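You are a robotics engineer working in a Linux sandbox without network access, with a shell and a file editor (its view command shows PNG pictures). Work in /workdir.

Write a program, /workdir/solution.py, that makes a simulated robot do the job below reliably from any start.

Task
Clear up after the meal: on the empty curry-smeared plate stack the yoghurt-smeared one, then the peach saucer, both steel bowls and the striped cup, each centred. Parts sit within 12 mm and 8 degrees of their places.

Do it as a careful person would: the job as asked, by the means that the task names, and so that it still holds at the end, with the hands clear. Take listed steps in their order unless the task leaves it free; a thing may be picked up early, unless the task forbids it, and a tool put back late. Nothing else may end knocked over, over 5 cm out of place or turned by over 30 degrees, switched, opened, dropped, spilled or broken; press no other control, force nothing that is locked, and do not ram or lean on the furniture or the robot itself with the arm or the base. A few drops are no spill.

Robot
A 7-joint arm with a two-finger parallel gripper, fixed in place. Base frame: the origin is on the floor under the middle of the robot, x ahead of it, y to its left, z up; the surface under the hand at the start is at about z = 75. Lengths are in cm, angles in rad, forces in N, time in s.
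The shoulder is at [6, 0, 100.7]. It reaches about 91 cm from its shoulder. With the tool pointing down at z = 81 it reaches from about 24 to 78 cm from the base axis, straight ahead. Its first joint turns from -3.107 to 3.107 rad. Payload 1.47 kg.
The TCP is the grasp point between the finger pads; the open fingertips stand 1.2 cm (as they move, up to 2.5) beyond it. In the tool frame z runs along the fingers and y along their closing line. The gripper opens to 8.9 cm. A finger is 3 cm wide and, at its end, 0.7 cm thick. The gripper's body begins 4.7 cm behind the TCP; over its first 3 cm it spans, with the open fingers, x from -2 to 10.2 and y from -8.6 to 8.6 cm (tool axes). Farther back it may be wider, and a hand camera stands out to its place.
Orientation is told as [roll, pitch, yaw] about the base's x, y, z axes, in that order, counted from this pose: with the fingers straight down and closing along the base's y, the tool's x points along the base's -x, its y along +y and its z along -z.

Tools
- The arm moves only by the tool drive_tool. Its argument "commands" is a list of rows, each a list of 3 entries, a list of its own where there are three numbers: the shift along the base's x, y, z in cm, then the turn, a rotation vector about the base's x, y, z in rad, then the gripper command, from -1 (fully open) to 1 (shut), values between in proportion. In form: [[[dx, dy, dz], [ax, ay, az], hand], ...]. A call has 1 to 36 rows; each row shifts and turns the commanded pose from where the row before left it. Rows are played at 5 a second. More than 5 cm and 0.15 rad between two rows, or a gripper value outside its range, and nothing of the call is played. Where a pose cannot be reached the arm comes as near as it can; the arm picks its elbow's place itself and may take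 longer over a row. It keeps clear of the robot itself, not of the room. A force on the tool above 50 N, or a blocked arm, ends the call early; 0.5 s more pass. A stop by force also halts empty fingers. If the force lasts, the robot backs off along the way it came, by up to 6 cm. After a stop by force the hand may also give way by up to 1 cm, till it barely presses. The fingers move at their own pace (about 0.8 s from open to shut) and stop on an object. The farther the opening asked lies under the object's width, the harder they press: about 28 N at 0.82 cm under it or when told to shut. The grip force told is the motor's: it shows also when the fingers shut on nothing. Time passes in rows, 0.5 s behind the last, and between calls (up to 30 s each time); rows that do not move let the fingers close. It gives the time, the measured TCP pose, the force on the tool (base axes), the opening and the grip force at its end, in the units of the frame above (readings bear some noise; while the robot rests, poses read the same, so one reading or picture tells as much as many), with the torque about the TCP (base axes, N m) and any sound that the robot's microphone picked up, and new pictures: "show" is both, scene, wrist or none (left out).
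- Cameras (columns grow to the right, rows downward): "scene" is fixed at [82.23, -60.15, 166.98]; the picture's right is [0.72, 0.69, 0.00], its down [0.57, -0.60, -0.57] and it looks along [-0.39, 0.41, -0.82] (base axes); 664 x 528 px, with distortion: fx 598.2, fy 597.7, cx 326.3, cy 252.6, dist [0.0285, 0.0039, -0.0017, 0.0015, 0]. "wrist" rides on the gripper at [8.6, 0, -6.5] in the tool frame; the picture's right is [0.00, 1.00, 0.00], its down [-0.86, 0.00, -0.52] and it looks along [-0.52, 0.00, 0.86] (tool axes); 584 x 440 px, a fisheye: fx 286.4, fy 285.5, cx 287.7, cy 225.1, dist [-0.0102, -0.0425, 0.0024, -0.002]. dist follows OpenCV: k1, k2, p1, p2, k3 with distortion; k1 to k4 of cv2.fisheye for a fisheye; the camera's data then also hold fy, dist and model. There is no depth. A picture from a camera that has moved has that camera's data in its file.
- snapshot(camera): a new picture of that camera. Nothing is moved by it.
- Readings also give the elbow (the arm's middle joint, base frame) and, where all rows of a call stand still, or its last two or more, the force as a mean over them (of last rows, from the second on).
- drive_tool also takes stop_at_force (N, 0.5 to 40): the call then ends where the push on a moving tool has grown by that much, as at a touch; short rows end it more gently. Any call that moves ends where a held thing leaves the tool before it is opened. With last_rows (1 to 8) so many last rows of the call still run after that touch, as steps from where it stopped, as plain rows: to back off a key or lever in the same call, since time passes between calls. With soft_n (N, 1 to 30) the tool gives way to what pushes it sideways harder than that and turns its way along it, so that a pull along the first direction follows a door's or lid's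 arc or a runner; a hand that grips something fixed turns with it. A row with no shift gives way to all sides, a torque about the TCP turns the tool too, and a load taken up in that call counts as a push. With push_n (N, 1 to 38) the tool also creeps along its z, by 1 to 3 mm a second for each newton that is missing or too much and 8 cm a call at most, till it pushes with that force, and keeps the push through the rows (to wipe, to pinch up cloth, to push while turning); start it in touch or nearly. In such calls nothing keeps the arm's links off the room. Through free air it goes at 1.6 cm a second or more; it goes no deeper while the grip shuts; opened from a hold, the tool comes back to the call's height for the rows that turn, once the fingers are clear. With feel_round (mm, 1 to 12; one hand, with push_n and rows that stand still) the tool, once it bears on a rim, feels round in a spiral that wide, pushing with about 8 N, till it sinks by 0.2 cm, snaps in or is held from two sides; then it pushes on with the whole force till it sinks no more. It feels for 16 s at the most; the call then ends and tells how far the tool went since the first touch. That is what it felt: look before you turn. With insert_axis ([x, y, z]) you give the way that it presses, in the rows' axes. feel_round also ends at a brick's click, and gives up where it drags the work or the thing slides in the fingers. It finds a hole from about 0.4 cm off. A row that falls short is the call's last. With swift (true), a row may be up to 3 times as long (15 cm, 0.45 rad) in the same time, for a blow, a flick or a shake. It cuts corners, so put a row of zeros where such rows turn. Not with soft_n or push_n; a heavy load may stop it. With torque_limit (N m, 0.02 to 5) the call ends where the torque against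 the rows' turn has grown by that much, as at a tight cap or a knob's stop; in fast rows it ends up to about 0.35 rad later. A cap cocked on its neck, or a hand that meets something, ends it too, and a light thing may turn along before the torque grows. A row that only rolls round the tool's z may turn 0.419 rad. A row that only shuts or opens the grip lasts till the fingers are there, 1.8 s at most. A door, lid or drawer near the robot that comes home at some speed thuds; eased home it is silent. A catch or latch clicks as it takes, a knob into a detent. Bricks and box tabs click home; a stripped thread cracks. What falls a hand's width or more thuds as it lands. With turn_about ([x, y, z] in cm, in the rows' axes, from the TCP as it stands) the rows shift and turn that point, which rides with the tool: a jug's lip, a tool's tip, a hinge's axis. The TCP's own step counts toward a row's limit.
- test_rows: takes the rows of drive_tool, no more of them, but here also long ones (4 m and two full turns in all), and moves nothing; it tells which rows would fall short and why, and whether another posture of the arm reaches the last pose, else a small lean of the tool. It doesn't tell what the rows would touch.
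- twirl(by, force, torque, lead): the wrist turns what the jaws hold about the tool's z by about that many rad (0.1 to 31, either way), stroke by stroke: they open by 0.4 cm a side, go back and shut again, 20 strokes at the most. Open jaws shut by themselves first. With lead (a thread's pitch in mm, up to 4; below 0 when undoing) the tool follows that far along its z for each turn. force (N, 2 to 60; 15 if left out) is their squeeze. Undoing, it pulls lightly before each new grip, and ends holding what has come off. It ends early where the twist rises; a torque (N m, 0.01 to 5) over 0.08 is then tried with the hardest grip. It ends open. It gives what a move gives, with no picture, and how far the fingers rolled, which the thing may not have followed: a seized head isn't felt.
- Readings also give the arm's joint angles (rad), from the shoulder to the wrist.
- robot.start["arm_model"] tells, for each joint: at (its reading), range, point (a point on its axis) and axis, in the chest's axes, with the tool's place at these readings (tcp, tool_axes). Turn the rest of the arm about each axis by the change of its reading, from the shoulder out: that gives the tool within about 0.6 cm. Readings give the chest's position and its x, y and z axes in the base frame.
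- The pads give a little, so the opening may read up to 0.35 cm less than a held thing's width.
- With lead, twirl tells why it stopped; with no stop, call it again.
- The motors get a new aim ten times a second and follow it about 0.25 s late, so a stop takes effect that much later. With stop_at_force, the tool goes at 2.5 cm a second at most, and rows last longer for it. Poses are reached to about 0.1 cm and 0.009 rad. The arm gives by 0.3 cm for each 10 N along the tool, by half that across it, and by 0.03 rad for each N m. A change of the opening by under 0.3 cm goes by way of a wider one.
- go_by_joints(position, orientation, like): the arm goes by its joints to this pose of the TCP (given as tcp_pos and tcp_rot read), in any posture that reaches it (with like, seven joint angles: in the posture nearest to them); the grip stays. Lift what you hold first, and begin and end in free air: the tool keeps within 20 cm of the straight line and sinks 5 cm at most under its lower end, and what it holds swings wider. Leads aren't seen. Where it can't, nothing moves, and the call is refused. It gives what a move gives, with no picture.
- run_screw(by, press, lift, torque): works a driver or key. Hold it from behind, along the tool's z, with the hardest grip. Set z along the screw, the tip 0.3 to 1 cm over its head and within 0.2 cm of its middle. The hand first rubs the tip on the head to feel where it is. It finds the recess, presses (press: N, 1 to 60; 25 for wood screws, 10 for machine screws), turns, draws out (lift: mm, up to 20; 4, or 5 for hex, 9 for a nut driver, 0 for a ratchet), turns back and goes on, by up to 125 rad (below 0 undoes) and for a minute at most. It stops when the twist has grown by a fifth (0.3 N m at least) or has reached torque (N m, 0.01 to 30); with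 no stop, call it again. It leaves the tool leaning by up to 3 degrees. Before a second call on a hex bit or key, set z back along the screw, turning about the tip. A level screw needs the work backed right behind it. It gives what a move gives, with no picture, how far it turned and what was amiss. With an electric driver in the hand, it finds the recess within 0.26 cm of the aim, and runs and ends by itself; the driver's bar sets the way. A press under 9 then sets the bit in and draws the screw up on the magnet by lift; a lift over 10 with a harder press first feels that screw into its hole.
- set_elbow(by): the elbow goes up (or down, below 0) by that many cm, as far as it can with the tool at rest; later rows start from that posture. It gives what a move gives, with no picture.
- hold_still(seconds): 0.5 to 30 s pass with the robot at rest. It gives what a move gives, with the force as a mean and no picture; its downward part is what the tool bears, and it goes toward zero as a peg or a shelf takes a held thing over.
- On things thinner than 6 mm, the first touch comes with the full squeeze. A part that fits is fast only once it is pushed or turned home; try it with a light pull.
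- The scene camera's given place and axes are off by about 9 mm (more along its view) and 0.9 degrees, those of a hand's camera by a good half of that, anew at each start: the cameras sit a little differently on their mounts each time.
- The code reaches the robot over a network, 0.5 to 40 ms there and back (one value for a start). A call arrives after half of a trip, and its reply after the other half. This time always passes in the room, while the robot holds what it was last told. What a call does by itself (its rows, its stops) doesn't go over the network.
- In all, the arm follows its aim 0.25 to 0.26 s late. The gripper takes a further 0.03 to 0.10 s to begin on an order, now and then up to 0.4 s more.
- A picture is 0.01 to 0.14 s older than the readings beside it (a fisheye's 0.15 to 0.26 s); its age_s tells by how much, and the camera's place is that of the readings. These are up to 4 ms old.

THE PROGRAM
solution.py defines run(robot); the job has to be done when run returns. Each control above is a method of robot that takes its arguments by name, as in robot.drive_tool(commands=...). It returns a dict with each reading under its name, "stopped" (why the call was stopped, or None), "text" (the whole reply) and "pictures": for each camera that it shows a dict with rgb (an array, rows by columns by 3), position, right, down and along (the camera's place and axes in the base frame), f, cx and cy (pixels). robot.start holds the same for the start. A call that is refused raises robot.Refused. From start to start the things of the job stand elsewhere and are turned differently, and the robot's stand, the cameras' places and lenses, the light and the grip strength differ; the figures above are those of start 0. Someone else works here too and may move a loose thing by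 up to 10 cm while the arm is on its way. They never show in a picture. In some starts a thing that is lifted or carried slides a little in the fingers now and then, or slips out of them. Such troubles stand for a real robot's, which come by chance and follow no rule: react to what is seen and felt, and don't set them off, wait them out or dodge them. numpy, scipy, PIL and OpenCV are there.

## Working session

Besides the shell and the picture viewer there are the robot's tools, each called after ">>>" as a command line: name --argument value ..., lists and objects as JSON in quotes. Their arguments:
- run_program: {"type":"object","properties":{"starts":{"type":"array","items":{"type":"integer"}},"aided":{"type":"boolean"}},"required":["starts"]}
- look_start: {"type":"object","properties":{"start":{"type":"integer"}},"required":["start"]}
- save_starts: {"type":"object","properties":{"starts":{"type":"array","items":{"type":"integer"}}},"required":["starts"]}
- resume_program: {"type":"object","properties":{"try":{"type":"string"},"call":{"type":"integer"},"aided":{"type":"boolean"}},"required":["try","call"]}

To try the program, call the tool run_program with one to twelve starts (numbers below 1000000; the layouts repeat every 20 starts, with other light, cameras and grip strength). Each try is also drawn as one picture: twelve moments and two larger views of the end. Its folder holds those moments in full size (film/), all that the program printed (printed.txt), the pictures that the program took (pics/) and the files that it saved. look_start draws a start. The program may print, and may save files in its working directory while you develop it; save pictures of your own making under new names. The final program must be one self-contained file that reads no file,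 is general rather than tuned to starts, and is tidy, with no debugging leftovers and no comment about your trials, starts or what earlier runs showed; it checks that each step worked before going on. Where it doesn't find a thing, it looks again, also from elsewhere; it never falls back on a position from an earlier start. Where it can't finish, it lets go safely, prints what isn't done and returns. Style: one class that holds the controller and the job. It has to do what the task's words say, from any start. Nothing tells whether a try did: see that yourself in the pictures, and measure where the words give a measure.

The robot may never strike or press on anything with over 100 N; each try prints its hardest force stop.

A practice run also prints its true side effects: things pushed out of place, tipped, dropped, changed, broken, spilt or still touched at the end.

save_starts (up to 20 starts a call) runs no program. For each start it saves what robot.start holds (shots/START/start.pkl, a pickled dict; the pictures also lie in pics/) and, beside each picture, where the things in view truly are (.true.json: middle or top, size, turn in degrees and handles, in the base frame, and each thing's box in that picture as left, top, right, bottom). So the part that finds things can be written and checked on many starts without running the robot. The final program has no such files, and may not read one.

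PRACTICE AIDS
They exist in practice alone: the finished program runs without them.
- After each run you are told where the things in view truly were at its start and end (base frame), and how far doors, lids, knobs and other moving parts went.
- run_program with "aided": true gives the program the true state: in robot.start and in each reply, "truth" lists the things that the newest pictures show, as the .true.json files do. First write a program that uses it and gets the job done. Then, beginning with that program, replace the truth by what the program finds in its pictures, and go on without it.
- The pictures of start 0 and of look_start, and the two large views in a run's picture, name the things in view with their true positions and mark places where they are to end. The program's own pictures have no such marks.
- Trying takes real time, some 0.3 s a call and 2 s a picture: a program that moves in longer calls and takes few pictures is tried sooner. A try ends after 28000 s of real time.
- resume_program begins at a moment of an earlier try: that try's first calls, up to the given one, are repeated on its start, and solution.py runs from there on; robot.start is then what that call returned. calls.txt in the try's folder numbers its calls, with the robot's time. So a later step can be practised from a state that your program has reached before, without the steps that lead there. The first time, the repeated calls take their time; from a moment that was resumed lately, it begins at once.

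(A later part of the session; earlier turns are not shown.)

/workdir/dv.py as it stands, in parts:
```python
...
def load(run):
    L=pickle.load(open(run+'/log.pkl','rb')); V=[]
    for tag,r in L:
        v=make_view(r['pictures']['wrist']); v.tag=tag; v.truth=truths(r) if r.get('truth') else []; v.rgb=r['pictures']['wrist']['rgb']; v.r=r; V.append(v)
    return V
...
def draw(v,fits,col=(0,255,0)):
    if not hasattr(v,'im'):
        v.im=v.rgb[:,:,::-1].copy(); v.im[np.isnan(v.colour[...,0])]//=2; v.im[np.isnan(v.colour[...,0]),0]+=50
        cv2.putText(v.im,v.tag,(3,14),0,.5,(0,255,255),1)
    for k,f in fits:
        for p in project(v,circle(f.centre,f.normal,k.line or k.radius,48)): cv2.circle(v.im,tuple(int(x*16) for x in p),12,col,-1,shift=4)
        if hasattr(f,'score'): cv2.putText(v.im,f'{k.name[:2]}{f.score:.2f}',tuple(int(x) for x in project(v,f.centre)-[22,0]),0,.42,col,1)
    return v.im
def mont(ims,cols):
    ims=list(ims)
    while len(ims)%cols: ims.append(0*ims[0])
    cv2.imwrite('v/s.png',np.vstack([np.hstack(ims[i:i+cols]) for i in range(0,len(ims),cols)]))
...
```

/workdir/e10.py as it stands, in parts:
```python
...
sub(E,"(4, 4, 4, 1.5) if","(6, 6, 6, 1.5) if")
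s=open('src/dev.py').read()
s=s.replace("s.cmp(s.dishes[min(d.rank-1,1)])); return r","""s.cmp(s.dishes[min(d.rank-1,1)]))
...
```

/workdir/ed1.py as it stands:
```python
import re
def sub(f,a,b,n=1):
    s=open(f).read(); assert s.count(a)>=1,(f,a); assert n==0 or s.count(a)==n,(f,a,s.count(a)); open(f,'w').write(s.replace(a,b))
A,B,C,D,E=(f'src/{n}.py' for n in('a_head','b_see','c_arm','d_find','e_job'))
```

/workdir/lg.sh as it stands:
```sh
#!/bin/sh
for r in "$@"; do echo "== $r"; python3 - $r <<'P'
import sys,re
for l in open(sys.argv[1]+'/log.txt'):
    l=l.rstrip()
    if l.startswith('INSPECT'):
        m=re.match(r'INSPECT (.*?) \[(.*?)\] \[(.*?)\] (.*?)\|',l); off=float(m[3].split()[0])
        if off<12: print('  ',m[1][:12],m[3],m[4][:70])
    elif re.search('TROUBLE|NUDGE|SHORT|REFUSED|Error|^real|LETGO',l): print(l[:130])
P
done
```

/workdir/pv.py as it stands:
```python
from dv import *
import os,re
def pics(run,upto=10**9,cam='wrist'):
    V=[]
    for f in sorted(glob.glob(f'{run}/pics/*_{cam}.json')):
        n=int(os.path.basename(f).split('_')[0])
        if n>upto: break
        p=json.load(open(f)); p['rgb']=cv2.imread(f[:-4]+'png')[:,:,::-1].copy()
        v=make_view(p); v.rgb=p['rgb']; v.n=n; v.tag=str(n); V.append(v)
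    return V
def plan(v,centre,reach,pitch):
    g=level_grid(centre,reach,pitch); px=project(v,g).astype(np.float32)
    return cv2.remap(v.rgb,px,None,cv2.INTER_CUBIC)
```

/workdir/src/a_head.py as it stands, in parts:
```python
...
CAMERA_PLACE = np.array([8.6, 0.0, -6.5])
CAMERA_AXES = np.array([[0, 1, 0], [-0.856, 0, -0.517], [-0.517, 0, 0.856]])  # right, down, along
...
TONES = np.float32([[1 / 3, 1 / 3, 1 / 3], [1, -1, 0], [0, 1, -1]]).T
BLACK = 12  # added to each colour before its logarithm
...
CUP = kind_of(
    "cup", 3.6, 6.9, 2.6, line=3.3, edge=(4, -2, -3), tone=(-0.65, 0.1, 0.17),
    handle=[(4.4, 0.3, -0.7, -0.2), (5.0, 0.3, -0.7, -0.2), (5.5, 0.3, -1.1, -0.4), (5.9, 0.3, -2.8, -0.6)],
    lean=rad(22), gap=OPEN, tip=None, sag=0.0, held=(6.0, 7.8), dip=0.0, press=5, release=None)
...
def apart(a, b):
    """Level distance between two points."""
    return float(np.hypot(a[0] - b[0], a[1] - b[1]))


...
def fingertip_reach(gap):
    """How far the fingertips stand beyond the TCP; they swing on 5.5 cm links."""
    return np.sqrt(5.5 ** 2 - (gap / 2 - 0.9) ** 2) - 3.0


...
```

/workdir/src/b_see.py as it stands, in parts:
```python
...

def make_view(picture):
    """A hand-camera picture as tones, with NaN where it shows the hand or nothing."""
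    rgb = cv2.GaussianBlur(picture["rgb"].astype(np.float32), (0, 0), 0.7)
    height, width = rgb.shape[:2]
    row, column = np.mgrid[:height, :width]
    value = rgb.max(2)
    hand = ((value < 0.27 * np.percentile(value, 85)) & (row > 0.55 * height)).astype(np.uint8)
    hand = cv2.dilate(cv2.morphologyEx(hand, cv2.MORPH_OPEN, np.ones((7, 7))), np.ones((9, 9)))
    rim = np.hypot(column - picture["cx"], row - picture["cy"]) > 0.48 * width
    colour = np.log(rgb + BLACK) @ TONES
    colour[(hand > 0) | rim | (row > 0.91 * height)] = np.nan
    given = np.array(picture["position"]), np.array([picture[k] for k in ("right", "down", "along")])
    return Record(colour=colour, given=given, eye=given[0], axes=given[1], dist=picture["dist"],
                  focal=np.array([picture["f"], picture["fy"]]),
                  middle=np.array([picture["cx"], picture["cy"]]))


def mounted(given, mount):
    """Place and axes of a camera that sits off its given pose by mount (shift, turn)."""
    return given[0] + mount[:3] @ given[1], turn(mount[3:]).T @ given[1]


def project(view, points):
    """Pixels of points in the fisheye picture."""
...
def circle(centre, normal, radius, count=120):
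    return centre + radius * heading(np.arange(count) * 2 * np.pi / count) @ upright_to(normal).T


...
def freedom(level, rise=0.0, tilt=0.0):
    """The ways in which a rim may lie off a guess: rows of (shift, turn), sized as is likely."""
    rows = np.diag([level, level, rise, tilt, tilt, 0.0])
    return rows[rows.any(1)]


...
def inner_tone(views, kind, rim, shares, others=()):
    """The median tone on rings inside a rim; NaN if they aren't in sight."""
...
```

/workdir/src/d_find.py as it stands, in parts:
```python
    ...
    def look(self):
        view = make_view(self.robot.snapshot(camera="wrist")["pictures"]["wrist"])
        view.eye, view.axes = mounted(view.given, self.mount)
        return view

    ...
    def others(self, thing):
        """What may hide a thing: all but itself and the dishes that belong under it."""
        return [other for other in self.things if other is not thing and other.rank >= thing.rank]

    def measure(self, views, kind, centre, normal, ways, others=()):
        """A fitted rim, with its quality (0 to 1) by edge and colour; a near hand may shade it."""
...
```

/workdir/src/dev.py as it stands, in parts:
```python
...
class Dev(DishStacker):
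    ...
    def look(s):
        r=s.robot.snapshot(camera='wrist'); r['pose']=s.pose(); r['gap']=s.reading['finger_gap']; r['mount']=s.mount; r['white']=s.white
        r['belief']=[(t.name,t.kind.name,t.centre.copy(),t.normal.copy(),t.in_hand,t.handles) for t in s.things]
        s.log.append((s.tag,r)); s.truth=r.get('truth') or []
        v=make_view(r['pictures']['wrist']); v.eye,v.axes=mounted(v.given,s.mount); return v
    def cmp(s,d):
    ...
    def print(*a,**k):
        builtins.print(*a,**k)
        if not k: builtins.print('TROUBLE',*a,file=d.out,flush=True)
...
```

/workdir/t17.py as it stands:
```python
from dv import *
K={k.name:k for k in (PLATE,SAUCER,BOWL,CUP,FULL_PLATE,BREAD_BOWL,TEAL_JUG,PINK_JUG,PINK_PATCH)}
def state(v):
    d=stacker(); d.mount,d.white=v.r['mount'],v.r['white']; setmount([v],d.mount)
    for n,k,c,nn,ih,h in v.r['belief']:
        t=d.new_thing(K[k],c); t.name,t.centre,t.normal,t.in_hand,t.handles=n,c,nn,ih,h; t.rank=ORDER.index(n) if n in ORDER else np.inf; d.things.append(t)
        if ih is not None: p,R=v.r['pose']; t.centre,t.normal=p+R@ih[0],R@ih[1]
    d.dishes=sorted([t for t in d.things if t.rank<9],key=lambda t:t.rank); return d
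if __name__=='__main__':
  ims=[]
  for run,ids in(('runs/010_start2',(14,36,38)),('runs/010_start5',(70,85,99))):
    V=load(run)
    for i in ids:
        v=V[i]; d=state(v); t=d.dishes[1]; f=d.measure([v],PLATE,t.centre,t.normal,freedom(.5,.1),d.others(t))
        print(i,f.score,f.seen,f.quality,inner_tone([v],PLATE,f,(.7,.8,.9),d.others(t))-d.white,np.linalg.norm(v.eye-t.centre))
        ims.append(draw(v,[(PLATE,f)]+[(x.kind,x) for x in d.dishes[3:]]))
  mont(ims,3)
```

```bash
cd /workdir && sh lg.sh runs/026_start* | grep -v LETGO; echo; awk '/INSPECT striped cup/{f=1} f' runs/026_start252/log.txt | grep -v 'go_by' | sed 's/ q \[.*\]  / /' | cut -c1-170 | head -90
```

```text
== runs/026_start203
   yoghurt plat 0.25 2.46 err [ 0.19 -0.01  0.13] tilt 2.5/2 
   peach saucer 0.56 0.57 err [ 0.14 -0.04  0.16] tilt 0.6/1 
   first steel  0.99 0.88 err [ 0.08 -0.02 -0.09] tilt 0.9/1 
NUDGE first steel bowl [-0.04  0.73]
   first steel  0.84 0.77 err [ 0.09 -0.07  0.13] tilt 0.8/1 
NUDGE first steel bowl [-0.59  0.05]
   first steel  0.41 1.57 err [ 0.16 -0.13 -0.04] tilt 1.6/0 
   second steel 0.39 5.11 err [ 0.08 -0.08  0.01] tilt 5.1/3 
NUDGE second steel bowl [-0.    0.43]
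   second steel 0.24 3.31 err [ 0.06 -0.16 -0.12] tilt 3.3/0 
   striped cup 0.66 1.68 err [-0.02  0.06  0.12] tilt 1.7/0 handle [86.39]/84.0 
TROUBLE All dishes are stacked on the curry plate.
real 658.4492509365082 MB 357
== runs/026_start214
   yoghurt plat 0.25 1.26 err [0.32 0.04 0.14] tilt 1.3/1 
TROUBLE peach saucer: the peach saucer has been moved
   peach saucer 0.41 2.17 err [0.15 0.02 0.04] tilt 2.2/1 
   first steel  0.35 0.98 err [ 0.15  0.13 -0.  ] tilt 1.0/1 
   second steel 0.53 3.29 err [0.1  0.04 0.11] tilt 3.3/3 
   striped cup 0.67 1.85 err [0.14 0.14 0.  ] tilt 1.8/1 handle [86.84]/84.0 
TROUBLE All dishes are stacked on the curry plate.
real 601.6668512821198 MB 349
== runs/026_start222
   yoghurt plat 0.66 1.92 err [ 0.22 -0.07  0.23] tilt 1.9/2 
NUDGE peach saucer [ 4.76 -2.75]
   peach saucer 0.48 2.18 err [-0.08 -0.08  0.1 ] tilt 2.2/2 
   first steel  0.25 0.39 err [-0.03 -0.15  0.15] tilt 0.4/2 
   second steel 0.65 0.59 err [-0.02 -0.25  0.05] tilt 0.6/2 
   striped cup 0.81 5.93 err [ 0.3  -0.22 -0.12] tilt 5.9/2 handle [-54.3]/-51.0 
   striped cup 0.54 3.61 err [ 0.02 -0.27 -0.  ] tilt 3.6/2 handle [-54.33]/-52.0 
TROUBLE All dishes are stacked on the curry plate.
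real 645.135190486908 MB 347
== runs/026_start251
   yoghurt plat 0.08 1.4  err [-0.05 -0.08 -0.04] tilt 1.4/2 
   peach saucer 0.36 0.63 err [-0.06 -0.16  0.12] tilt 0.6/1 
   first steel  0.37 1.15 err [ 0.    0.04 -0.2 ] tilt 1.2/1 
   second steel 0.74 6.95 err [-0.01 -0.11  0.07] tilt 7.0/8 
NUDGE second steel bowl [0.17 0.11]
   second steel 0.88 2.   err [-0.1  -0.14 -0.07] tilt 2.0/1 
NUDGE second steel bowl [-0.26  0.72]
   second steel 0.48 1.12 err [-0.08 -0.11 -0.02] tilt 1.1/1 
   striped cup 0.26 1.82 err [-0.06 -0.1   0.08] tilt 1.8/1 handle [-93.13]/-94.0 
TROUBLE All dishes are stacked on the curry plate.
real 592.5351557731628 MB 335
== runs/026_start252
   yoghurt plat 0.08 0.57 err [0.17 0.07 0.01] tilt 0.6/0 
TROUBLE peach saucer: the peach saucer has been moved
NUDGE peach saucer [3. 0.]
   peach saucer 0.3  0.67 err [ 0.12  0.17 -0.1 ] tilt 0.7/0 
   first steel  0.53 0.42 err [0.17 0.09 0.12] tilt 0.4/0 
   second steel 0.47 2.59 err [0.09 0.04 0.02] tilt 2.6/2 
TROUBLE striped cup: the striped cup didn't meet the stack at its height
   second steel 0.45 1.66 err [0.09 0.09 0.18] tilt 1.7/2 
   striped cup 1.11 4.69 err [ 0.32 -0.01 -0.02] tilt 4.7/0 handle [-108.15]/-113.0 
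TROUBLE striped cup: the striped cup has been moved
   striped cup 0.98 0.17 err [ 0.03 -0.1  -0.11] tilt 0.2/0 handle [-108.15]/-113.0 
TROUBLE striped cup: the striped cup has been moved
   striped cup 0.95 3.67 err [-0.12 -0.1  -0.08] tilt 3.7/0 handle [-108.15]/-113.0 
   striped cup 1.13 1.89 err [ 0.21  0.12 -0.1 ] tilt 1.9/0 handle [-108.19]/-112.0 
TROUBLE striped cup: the striped cup has been moved
   striped cup 0.93 2.62 err [-0.02  0.02 -0.03] tilt 2.6/0 handle [-108.19]/-112.0 
TROUBLE All dishes are stacked on the curry plate.
real 1407.8209884166718 MB 359
== runs/026_start269
   yoghurt plat 0.07 1.75 err [ 0.17 -0.08 -0.05] tilt 1.7/2 
   peach saucer 0.46 0.28 err [ 0.22 -0.15 -0.11] tilt 0.3/1 
   first steel  0.61 1.03 err [ 0.02 -0.18 -0.19] tilt 1.0/1 
   second steel 0.47 4.88 err [ 0.15 -0.21  0.07] tilt 4.9/4 
NUDGE second steel bowl [0.06 0.4 ]
   second steel 0.11 2.68 err [ 0.14 -0.03 -0.14] tilt 2.7/1 
   striped cup 0.2  1.28 err [ 0.23 -0.24 -0.16] tilt 1.3/1 handle [-33.17 -27.17]/-35.0 
TROUBLE All dishes are stacked on the curry plate.
real 548.8754975795746 MB 341

INSPECT striped cup [ 28.88 -23.42  81.9 ] [34.84  0.  ] err [-0.04  0.   -0.01] tilt 0.0/0 handle [237.]/-127.0 | base err [0.1  0.13 0.01] tilt 0.6/0
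  GRIP 330 0 cost 13 [237.]
   . drive t 328.9 dt 5.1 [ 24.05 -28.15  96.  ] 8.88 [-1.3, 0.4, -0.4]  
  find 61 striped cup q0.92 s0.94 seen1.00 d [0.13 0.21 0.25]
  HOVER True err [ 0.09  0.22 -0.01] tilt 0.0/0 handle [237.]/-127.0
   . drive t 339.0 dt 3.6 [ 29.01 -23.24  84.11] 8.88 [-0.8, -0.1, -0.9]  
  find 62 striped cup q0.86 s0.86 seen1.00 d [-0.07 -0.05  0.1 ]
  HOVER True err [ 0.09  0.22 -0.01] tilt 0.0/0 handle [237.]/-127.0
   . drive t 341.4 dt 2.4 [ 28.98 -23.3   80.63] 8.88 [0.6, 0.3, 0.4]  
  find 63 striped cup q0.49 s0.49 seen0.45 d [0.26 0.26 0.17]
  HOVER True err [ 0.09  0.22 -0.01] tilt 0.0/0 handle [237.]/-127.0
   . drive t 343.2 dt 1.8 [ 28.98 -23.29  80.65] 7.28 [-0.8, 0.9, 0.8]  
   . drive t 345.0 dt 1.8 [ 29.04 -23.26  83.11] 7.28 [0.1, -0.1, -1.7]  
  HAND 64 [0.12 0.   0.9 ] 3.0 err [-0.01  0.11 -1.  ] tilt 3.0/0
   . drive t 353.1 dt 8.1 [45.11 -4.35 88.18] 7.28 [0.5, -0.3, -1.6]  
  HAND 65 [0.16 0.06 0.73] 3.8 err [-0.03  0.1  -0.75] tilt 1.3/3
   . drive t 356.9 dt 3.8 [55.21 -1.08 89.66] 7.28 [0.2, 0.4, -1.7]  
  HAND 66 [0.17 0.02 0.57] 5.2 err [-0.07  0.03 -0.51] tilt 1.7/4
  find 66 yoghurt plate q0.86 s0.92 seen0.75 d [-0.03 -0.06 -0.  ]
   . drive t 357.7 dt 0.8 [55.4  -1.16 89.65] 7.28 [-0.9, -0.3, -1.4]  
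   . drive t 362.6 dt 4.9 [55.34 -1.02 83.44] 7.28 [0.2, -0.3, 1.6]  
TROUBLE striped cup: the striped cup didn't meet the stack at its height
   . drive t 363.8 dt 1.2 [55.37 -1.14 84.36] 7.28 [-0.4, 0.0, -1.2]  
  HAND 68 [0.2  0.04 0.43] 7.8 err [-0.05 -0.1  -0.37] tilt 2.6/5
   . drive t 372.1 dt 8.3 [ 35.71 -12.3   84.5 ] 7.28 [0.3, -0.1, -1.5]  
  HAND 69 [0.22 0.02 0.27] 8.4 err [-0.14 -0.1  -0.16] tilt 1.0/7
   . drive t 376.6 dt 4.5 [ 28.9  -23.53  83.47] 7.28 [1.0, -0.1, -1.0]  
  HAND 70 [ 0.24 -0.01  0.2 ] 11.3 err [-0.09 -0.29 -0.11] tilt 3.3/8
   . drive t 377.8 dt 1.2 [ 28.89 -23.46  83.59] 7.28 [0.7, 0.7, -1.5]  
  HAND 71 [0.27 0.01 0.15] 13.4 err [-0.16 -0.38  0.06] tilt 2.4/11
   . drive t 378.7 dt 0.9 [ 28.87 -23.49  83.63] 7.28 [-0.5, 0.0, -1.6]  
   . drive t 381.3 dt 2.6 [ 28.89 -23.4   80.97] 7.28 [-0.7, -0.3, -0.1] stopped in row 11: the force on the tool changed by as much as was asked; the co 
  LETGO [-26.46 -22.39  -2.62]
   . drive t 382.8 dt 1.5 [ 28.89 -23.4   80.97] 8.89 [0.5, 0.1, 0.2]  
   . drive t 385.0 dt 2.2 [ 28.81 -23.43  87.94] 8.89 [0.0, 0.6, 1.0]  
  find 73 yoghurt plate q0.93 s0.94 seen0.94 d [ 0.06  0.02 -0.12]
  find 75 striped cup q0.70 s0.73 seen1.00 d [0.45 1.24 0.05]
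INSPECT striped cup [ 29.36 -22.2   81.9 ] [33.75  0.  ] err [ 0.05  0.05 -0.01] tilt 0.0/0 handle [ 0. 15. 30.]/-112.0 | base err [0.16 0.16 0.01] tilt 0.6/0
  find 77 second steel bowl q0.70 s0.77 seen1.00 d [-0.06  0.05  0.16]
  find 77 yoghurt plate q0.96 s0.97 seen1.00 d [-0.04 -0.03 -0.02]
INSPECT second steel bowl [55.49 -1.05 80.32] [0.45 1.66] err [0.09 0.09 0.18] tilt 1.7/2 | base err [0.12 0.13 0.01] tilt 0.6/0
  find 79 striped cup q0.75 s0.76 seen1.00 d [-0.05  0.03 -0.12]
INSPECT striped cup [ 29.39 -22.21  81.9 ] [33.73  0.  ] err [ 0.08  0.04 -0.01] tilt 0.0/0 handle [ 0. 15. 30.]/-112.0 | base err [0.12 0.13 0.01] tilt 0.6/0
  GRIP 345 0 cost 22 [252.]
   . drive t 419.6 dt 4.5 [ 27.63 -28.66  95.96] 8.89 [-0.9, -0.7, 0.4]  
  find 80 striped cup q0.79 s0.82 seen1.00 d [-0.02  0.12  0.04]
  HOVER True err [ 0.06  0.16 -0.01] tilt 0.0/0 handle [252.]/-112.0
   . drive t 429.7 dt 3.6 [ 29.4  -22.04  84.15] 8.89 [-0.4, -0.2, 0.5]  
  find 81 striped cup q0.80 s0.80 seen1.00 d [0.04 0.07 0.16]
  HOVER True err [ 0.06  0.16 -0.01] tilt 0.0/0 handle [252.]/-112.0
   . drive t 431.9 dt 2.2 [ 29.27 -21.98  80.61] 8.89 [-0.8, 0.6, 0.4]  
  find 82 striped cup q0.63 s0.64 seen0.39 d [0.06 0.09 0.12]
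  HOVER True err [ 0.06  0.16 -0.01] tilt 0.0/0 handle [252.]/-112.0
   . drive t 433.7 dt 1.8 [ 29.29 -21.99  80.66] 7.29 [0.0, 0.1, 1.5]  
   . drive t 435.4 dt 1.7 [ 29.31 -21.99  83.2 ] 7.29 [0.0, -0.2, -1.9]  
  HAND 83 [ 0.6   0.07 -0.03] 10.0 err [0.11 0.12 0.08] tilt 10.1/0
   . drive t 443.0 dt 7.6 [44.72 -4.43 87.12] 7.29 [0.8, -0.6, -0.3]  
  HAND 84 [0.47 0.04 0.02] 11.7 err [ 0.02 -0.05  0.26] tilt 1.8/10
   . drive t 446.8 dt 3.8 [55.27 -1.15 89.06] 7.29 [0.4, -0.3, -0.6]  
  HAND 85 [0.34 0.02 0.05] 13.5 err [ 0.01 -0.32  0.25] tilt 1.8/12
  find 85 yoghurt plate q0.86 s0.92 seen0.65 d [-0.04 -0.02 -0.  ]
   . drive t 447.7 dt 0.9 [55.31 -1.02 89.06] 7.29 [0.3, 0.4, -1.4]  
   . drive t 452.3 dt 4.6 [55.31 -1.11 83.63] 7.29 [0.2, -0.4, -0.3] stopped in row 20: the force on the tool changed by as much as was asked; the co 
  LETGO [ 0.01 -0.1   0.  ]
   . drive t 454.0 dt 1.7 [55.27 -0.99 83.63] 8.88 [0.6, 0.5, 0.3]  
   . drive t 456.1 dt 2.1 [55.25 -1.04 90.63] 8.88 [0.0, 0.0, -0.6]  
  find 87 striped cup q0.64 s0.91 seen1.00 d [ 0.22  0.71 -0.35]
  find 87 yoghurt plate q0.92 s0.95 seen0.94 d [ 0.03 -0.13 -0.15]
INSPECT striped cup [55.57 -0.25 84.48] [1.11 4.69] err [ 0.32 -0.01 -0.02] tilt 4.7/0 handle [-108.15]/-113.0 | base err [ 0.15 -0.    0.01] tilt 0.6/0
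  GRIP 345 0 cost 0 [-108.15]
   . drive t 464.3 dt 2.2 [52.49 -3.95 99.8 ] 8.88 [0.0, 0.4, 0.6]  
  find 88 striped cup q0.71 s0.71 seen1.00 d [-0.17  0.16  0.2 ]
  HOVER True err [ 0.15  0.15 -0.02] tilt 4.7/0 handle [-108.15]/-113.0
   . drive t 471.0 dt 3.6 [55.22 -0.17 86.68] 8.88 [0.2, 1.0, 0.8]  
  find 89 striped cup q0.69 s0.69 seen0.73 d [-0.02 -0.31  0.05]
  HOVER True err [ 0.15  0.15 -0.02] tilt 4.7/0 handle [-108.15]/-113.0
   . drive t 473.2 dt 2.2 [55.49 -0.1  83.28] 8.88 [-0.9, -0.8, -0.4]  
  find 90 striped cup NONE
  HOVER False err [ 0.15  0.15 -0.02] tilt 4.7/0 handle [-108.15]/-113.0
TROUBLE striped cup: the striped cup has been moved
   . drive t 474.7 dt 1.5 [55.49 -0.11 83.29] 8.88 [0.0, 0.3, 0.0]  
   . drive t 476.2 dt 1.5 [55.32 -0.16 85.77] 8.88 [-0.4, -0.5, -0.2]  
   . drive t 479.7 dt 3.5 [55.24 -0.07 92.75] 8.88 [-0.1, -0.4, -0.1]  
  find 93 striped cup q0.93 s0.94 seen1.00 d [ 0.15 -0.16 -0.08]
  find 93 yoghurt plate q0.95 s0.96 seen0.99 d [-0.03  0.04 -0.09]
INSPECT striped cup [55.55 -0.24 84.4 ] [0.98 0.17] err [ 0.03 -0.1  -0.11] tilt 0.2/0 handle [-108.15]/-113.0 | base err [0.12 0.04 0.01] tilt 0.6/0
  GRIP 345 0 cost 0 [-108.15]
   . drive t 487.6 dt 2.1 [56.56 -2.05 99.77] 8.88 [-0.2, -1.5, 0.1]  
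  find 94 striped cup q0.89 s0.89 seen1.00 d [0.   0.23 0.33]
  HOVER True err [ 0.03  0.14 -0.11] tilt 0.2/0 handle [-108.15]/-113.0
```

```bash
cd /workdir && cat > u8.py <<'E'
from t17 import *
V=load(sys.argv[1]); ims=[]
for i in map(int,sys.argv[2].split(',')):
    v=V[i]; d=state(v); t=d.dishes[5]
    tr=[x for x in v.truth if x.kind is CUP][0]
    f=d.measure([v],CUP,t.centre,t.normal,freedom(.5,.1),d.others(t))
    print(i,v.tag,f's {f.score:.2f} seen {f.seen:.2f} q {f.quality:.2f}',inner_tone([v],CUP,f,CUP.rings,d.others(t))-d.white,'dist',np.linalg.norm(v.eye-t.centre).round(1),'tilt',tr.tilt)
    im=draw(v,[(CUP,tr)],(0,0,255)); im=draw(v,[(CUP,f)])
    ims.append(cv2.resize(im[120:440,120:460],None,fx=1.5,fy=1.5,interpolation=cv2.INTER_CUBIC))
mont(ims,3)
E
python3 u8.py runs/026_start252 63,64,82,83,90,96
```

```text
63 hover striped cup s 0.49 seen 0.41 q 0.49 [-0.92  0.09  0.16] dist 10.3 tilt 0
64 hand striped cup s 0.79 seen 0.11 q 0.28 [-1.02  0.09  0.16] dist 10.5 tilt 0
82 hover striped cup s 0.64 seen 0.39 q 0.63 [-0.76  0.08  0.14] dist 10.5 tilt 0
83 hand striped cup s 0.83 seen 0.12 q 0.32 [-0.76  0.08  0.13] dist 10.4 tilt 0
90 hover striped cup s 0.68 seen 0.11 q 0.24 [-1.12  0.09  0.17] dist 10.4 tilt 0
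96 hover striped cup s 0.11 seen 0.23 q 0.08 [-1.27  0.1   0.17] dist 10.4 tilt 0
```

View /workdir/v/s.png

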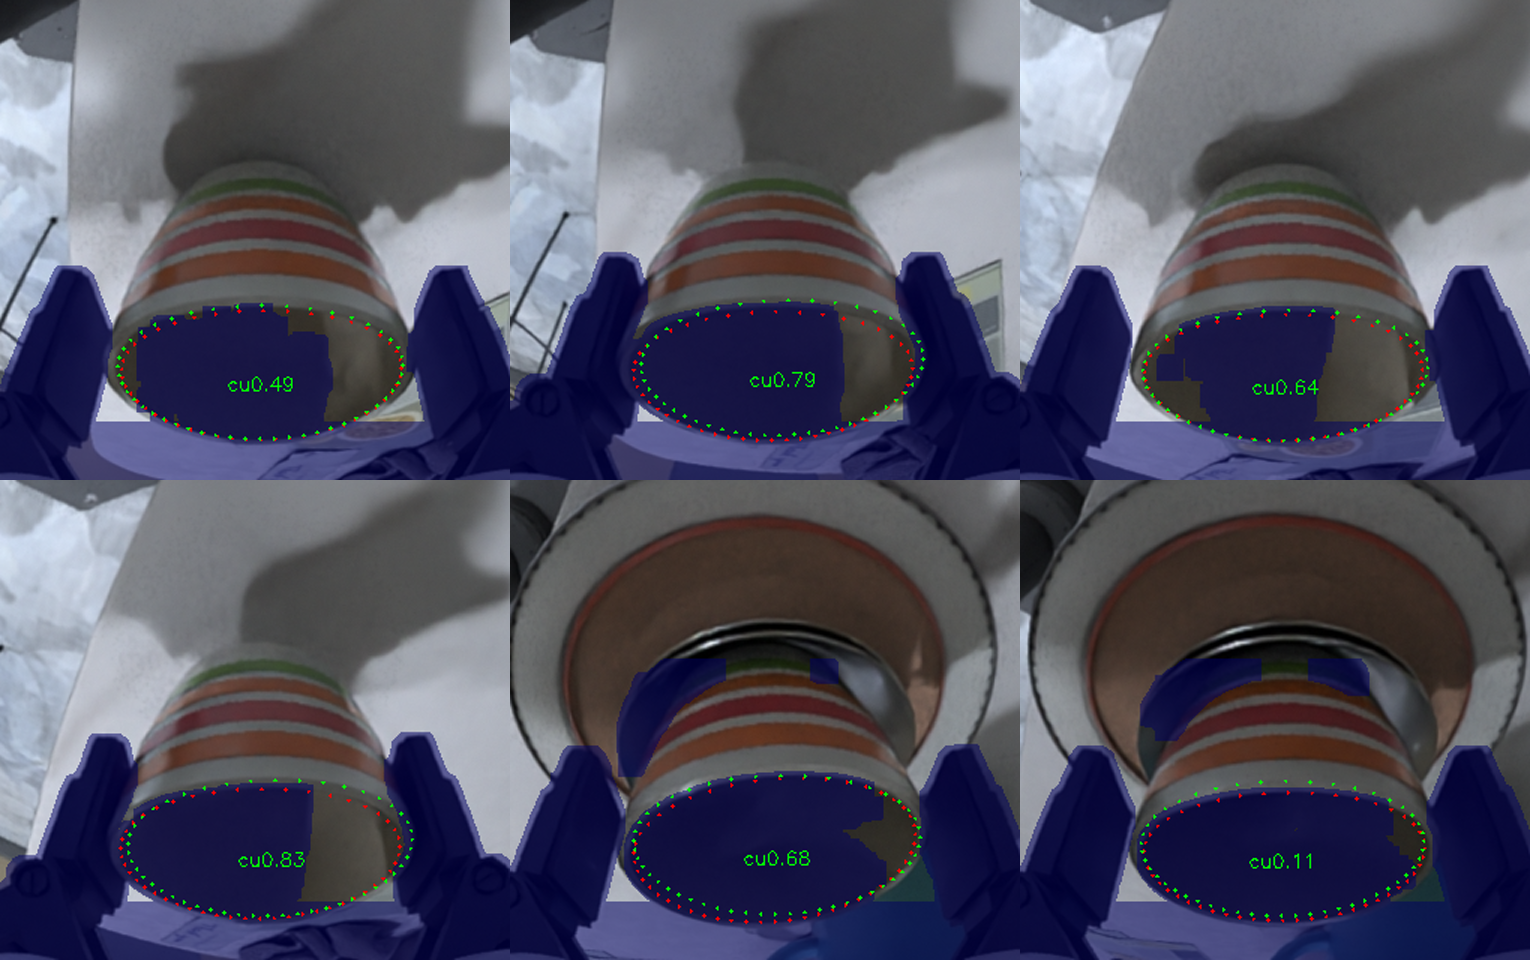

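```bash
cd /workdir && cat > u9.py <<'E'
from dv import *
G={8.9:[],7.25:[],3.0:[],2.0:[],.6:[],.3:[]}
for run in sorted(glob.glob('runs/02[016]_*')):
    for tag,r in pickle.load(open(run+'/log.pkl','rb')):
        for g in G:
            if abs(r['gap']-g)<.16 and np.random.rand()<(1 if len(G[g])<30 else .2) and len(G[g])<90: G[g].append(r['pictures']['wrist']['rgb']); P=r['pictures']['wrist']
out={g:(np.percentile(np.array(L).max(-1),75,axis=0).astype(np.uint8),np.array(L).max(-1).std(0)) for g,L in G.items() if L}
pickle.dump((out,P),open('fing.pkl','wb')); print({g:len(L) for g,L in G.items()})
E
python3 u9.py; cat > u10.py <<'E'
from dv import *
out,P=pickle.load(open('fing.pkl','rb')); ims=[]
v=make_view(P); v.eye,v.axes=CAMERA_PLACE,CAMERA_AXES
for g,(m,sd) in out.items():
    im=cv2.cvtColor(np.clip(m*1.5,0,255).astype(np.uint8),cv2.COLOR_GRAY2BGR)
    for s in (1,-1):
        for x in (1.5,-1.5):
            for z in np.arange(fingertip_reach(g),-5,-1):
                p=project(v,np.array([x,s*g/2,z])); cv2.circle(im,tuple(int(a) for a in p),2,(0,0,255) if x>0 else (0,255,0),-1)
    cv2.line(im,(0,400),(584,400),(255,0,0)); cv2.putText(im,str(g),(5,220),0,.7,(0,255,255),2); ims.append(im[200:])
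mont(ims,3)
E
python3 u10.py
```

```text
{8.9: 58, 7.25: 45, 3.0: 42, 2.0: 69, 0.6: 75, 0.3: 72}
```

View /workdir/v/s.png

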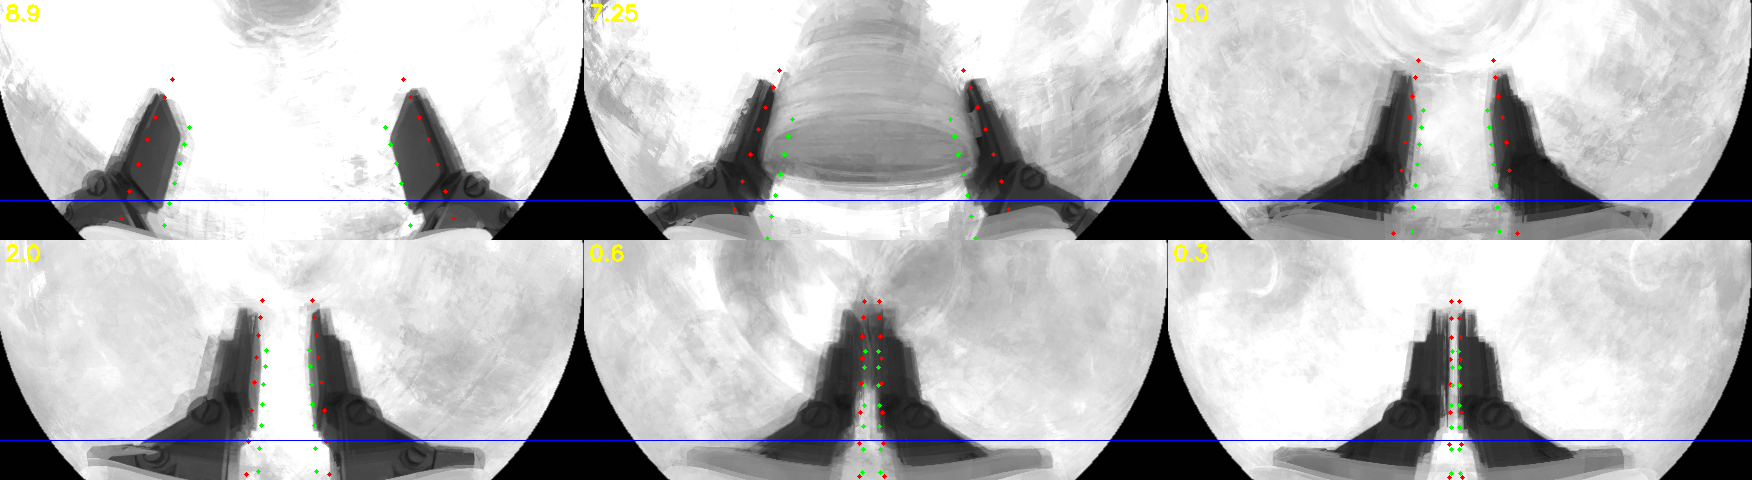

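```bash
cd /workdir && cp src/b_see.py bak/b_see_026.py && cat > e15.py <<'P'
from ed1 import *
s=open(B).read()
a=s.index('def make_view('); b=s.index('def mounted(')
s=s[:a]+'''def make_view(picture, gap):
    """A hand-camera picture as tones, with NaN where it shows nothing or the fingers, gap apart."""
    view = Record(eye=CAMERA_PLACE, axes=CAMERA_AXES, dist=picture["dist"],
                  focal=np.array([picture["f"], picture["fy"]]),
                  middle=np.array([picture["cx"], picture["cy"]]))
    rgb = cv2.GaussianBlur(picture["rgb"].astype(np.float32), (0, 0), 0.7)
    height, width = rgb.shape[:2]
    row, column = np.mgrid[:height, :width]
    tip, pad = fingertip_reach(gap) + 0.3, gap / 2 - 0.2
    finger = np.array([(1.5, pad, tip), (1.5, pad + 2.2, tip), (1.5, pad + 2.6, -1), (1.5, 14, -3),
                       (1.5, 14, -8), (-1.2, pad, -8), (-1.2, pad, -3), (-1.2, pad, tip)])
    zone = np.zeros((height, width), np.uint8)
    for side in (1, -1):
        cv2.fillPoly(zone, [project(view, finger * [1, side, 1]).astype(np.int32)], 1)
    value = rgb.max(2)
    hand = zone * ((value < 0.27 * np.percentile(value, 85)) | (row > 0.92 * height))
    hand = cv2.dilate(cv2.morphologyEx(hand, cv2.MORPH_OPEN, np.ones((7, 7))), np.ones((9, 9)))
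    view.colour = np.log(rgb + BLACK) @ TONES
    view.colour[(hand > 0) | (np.hypot(column - picture["cx"], row - picture["cy"]) > 0.48 * width)] = np.nan
    view.given = np.array(picture["position"]), np.array([picture[k] for k in ("right", "down", "along")])
    view.eye, view.axes = view.given
    return view


'''+s[b:]
open(B,'w').write(s)
sub(D,'make_view(self.robot.snapshot(camera="wrist")["pictures"]["wrist"])','make_view(self.robot.snapshot(camera="wrist")["pictures"]["wrist"], self.reading["finger_gap"])')
sub('src/dev.py',"make_view(r['pictures']['wrist'])","make_view(r['pictures']['wrist'],r['gap'])")
sub('dv.py',"make_view(r['pictures']['wrist'])","make_view(r['pictures']['wrist'],r['gap'])")
sub('pv.py',"make_view(p)","make_view(p,.4)")
P
python3 e15.py; cat > u11.py <<'E'
from t17 import *
V=load('runs/026_start252'); ims=[]
for i in (2,15,24,40,64,90,87,52):
    v=V[i]; ims.append(draw(v,[])[160:]); 
print(V[64].r['truth'][0].keys(),[t for t in V[64].r['truth'] if 'cup' in t['name']])
mont(ims,3)
E
python3 u11.py
```

```text
dict_keys(['name', 'centre', 'size', 'yaw', 'tilt', 'foot_top_z']) [{'name': 'striped cup', 'centre': [28.2, -24.5, 80.9], 'size': [9.9, 7.2, 6.8], 'yaw': -127.0, 'tilt': 0, 'foot_top_z': [77.5, 84.3]}]
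```

View /workdir/v/s.png

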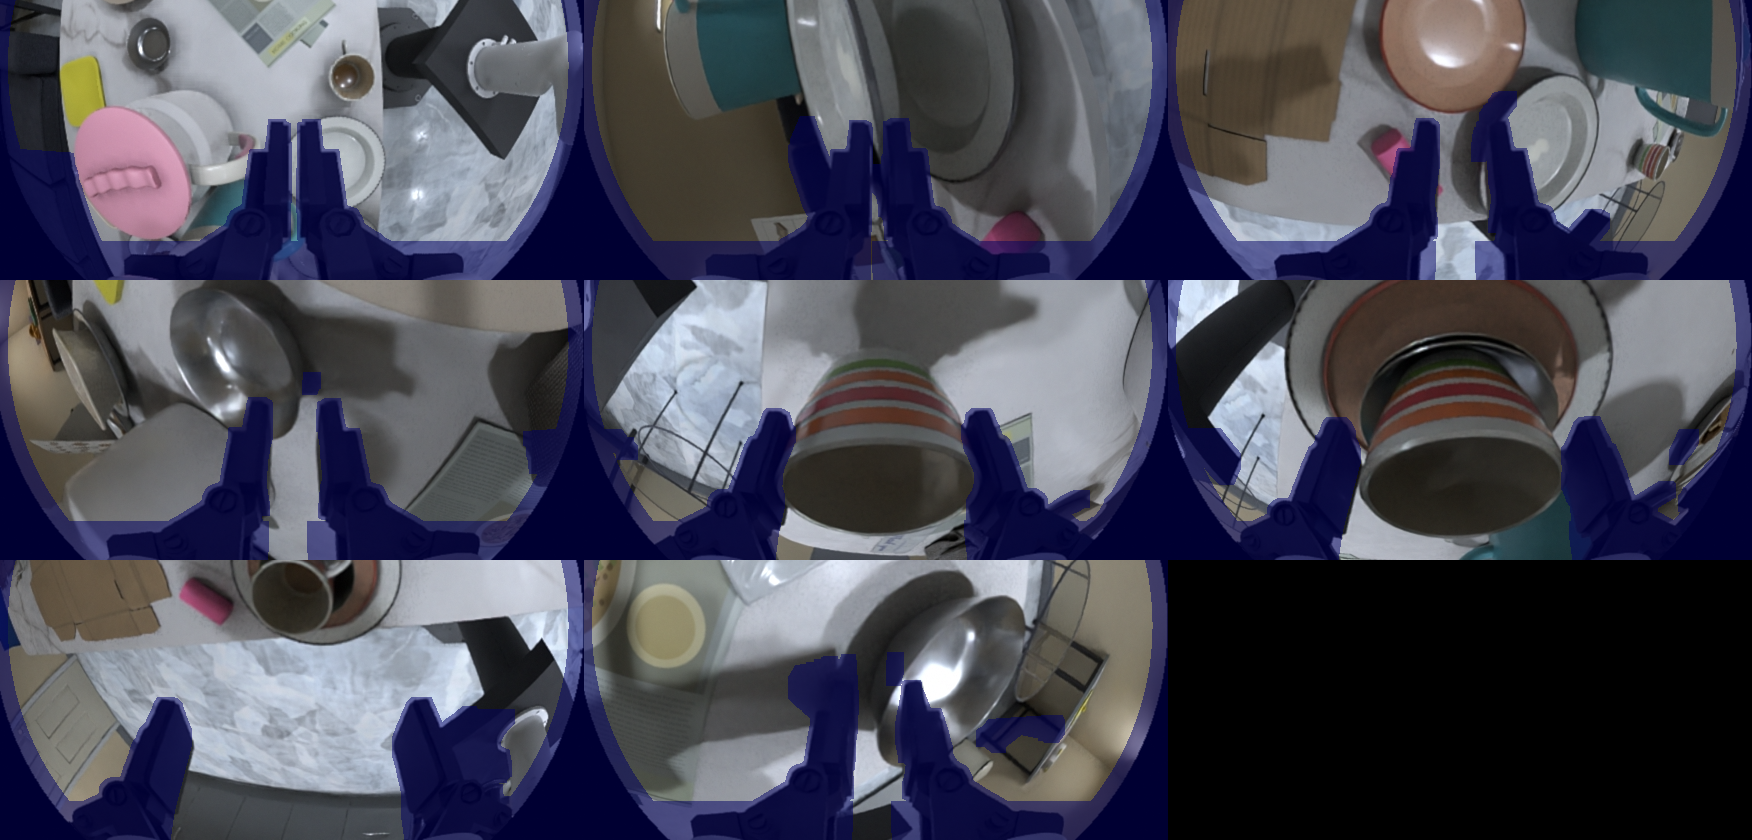

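```bash
cd /workdir && ls && wc -l src/*.py && cat build.sh
```

```text
__pycache__
bak
bowls.pkl
build.sh
cal.pkl
dv.py
e1.py
e10.py
e11.py
e12.py
e13.py
e14.py
e15.py
e2.py
e3.py
e4.py
e5.py
e6.py
e7.py
e8.py
e9.py
ed1.py
fing.pkl
lg.sh
lib.py
log.txt
mont.py
mont2.py
mounts.pkl
pics
plates.pkl
pv.py
rows.pkl
runs
shots
show.py
solution.py
src
src_old
start0
t1.py
t10.py
t11.py
t12.py
t13.py
t14.py
t15.py
t16.py
t17.py
t18.py
t19.py
t2.py
t20.py
t21.py
t22.py
t23.py
t24.py
t25.py
t26.py
t27.py
t3.py
t4.py
t5.py
t6.py
t7.py
t8.py
t9.py
tp.py
tq.py
u1.py
u10.py
u11.py
u2.py
u3.py
u4.py
u5.py
u6.py
u7.py
u8.py
u9.py
v
  242 src/a_head.py
  205 src/b_see.py
  420 src/c_arm.py
  245 src/d_find.py
   70 src/dev.py
   96 src/dev_aided.py
  341 src/e_job.py
 1619 total
#!/bin/sh
cat src/a_head.py src/b_see.py src/c_arm.py src/d_find.py src/e_job.py > solution.py
[ "$1" = dev ] && cat src/dev.py >> solution.py
python3 -m py_compile solution.py
```

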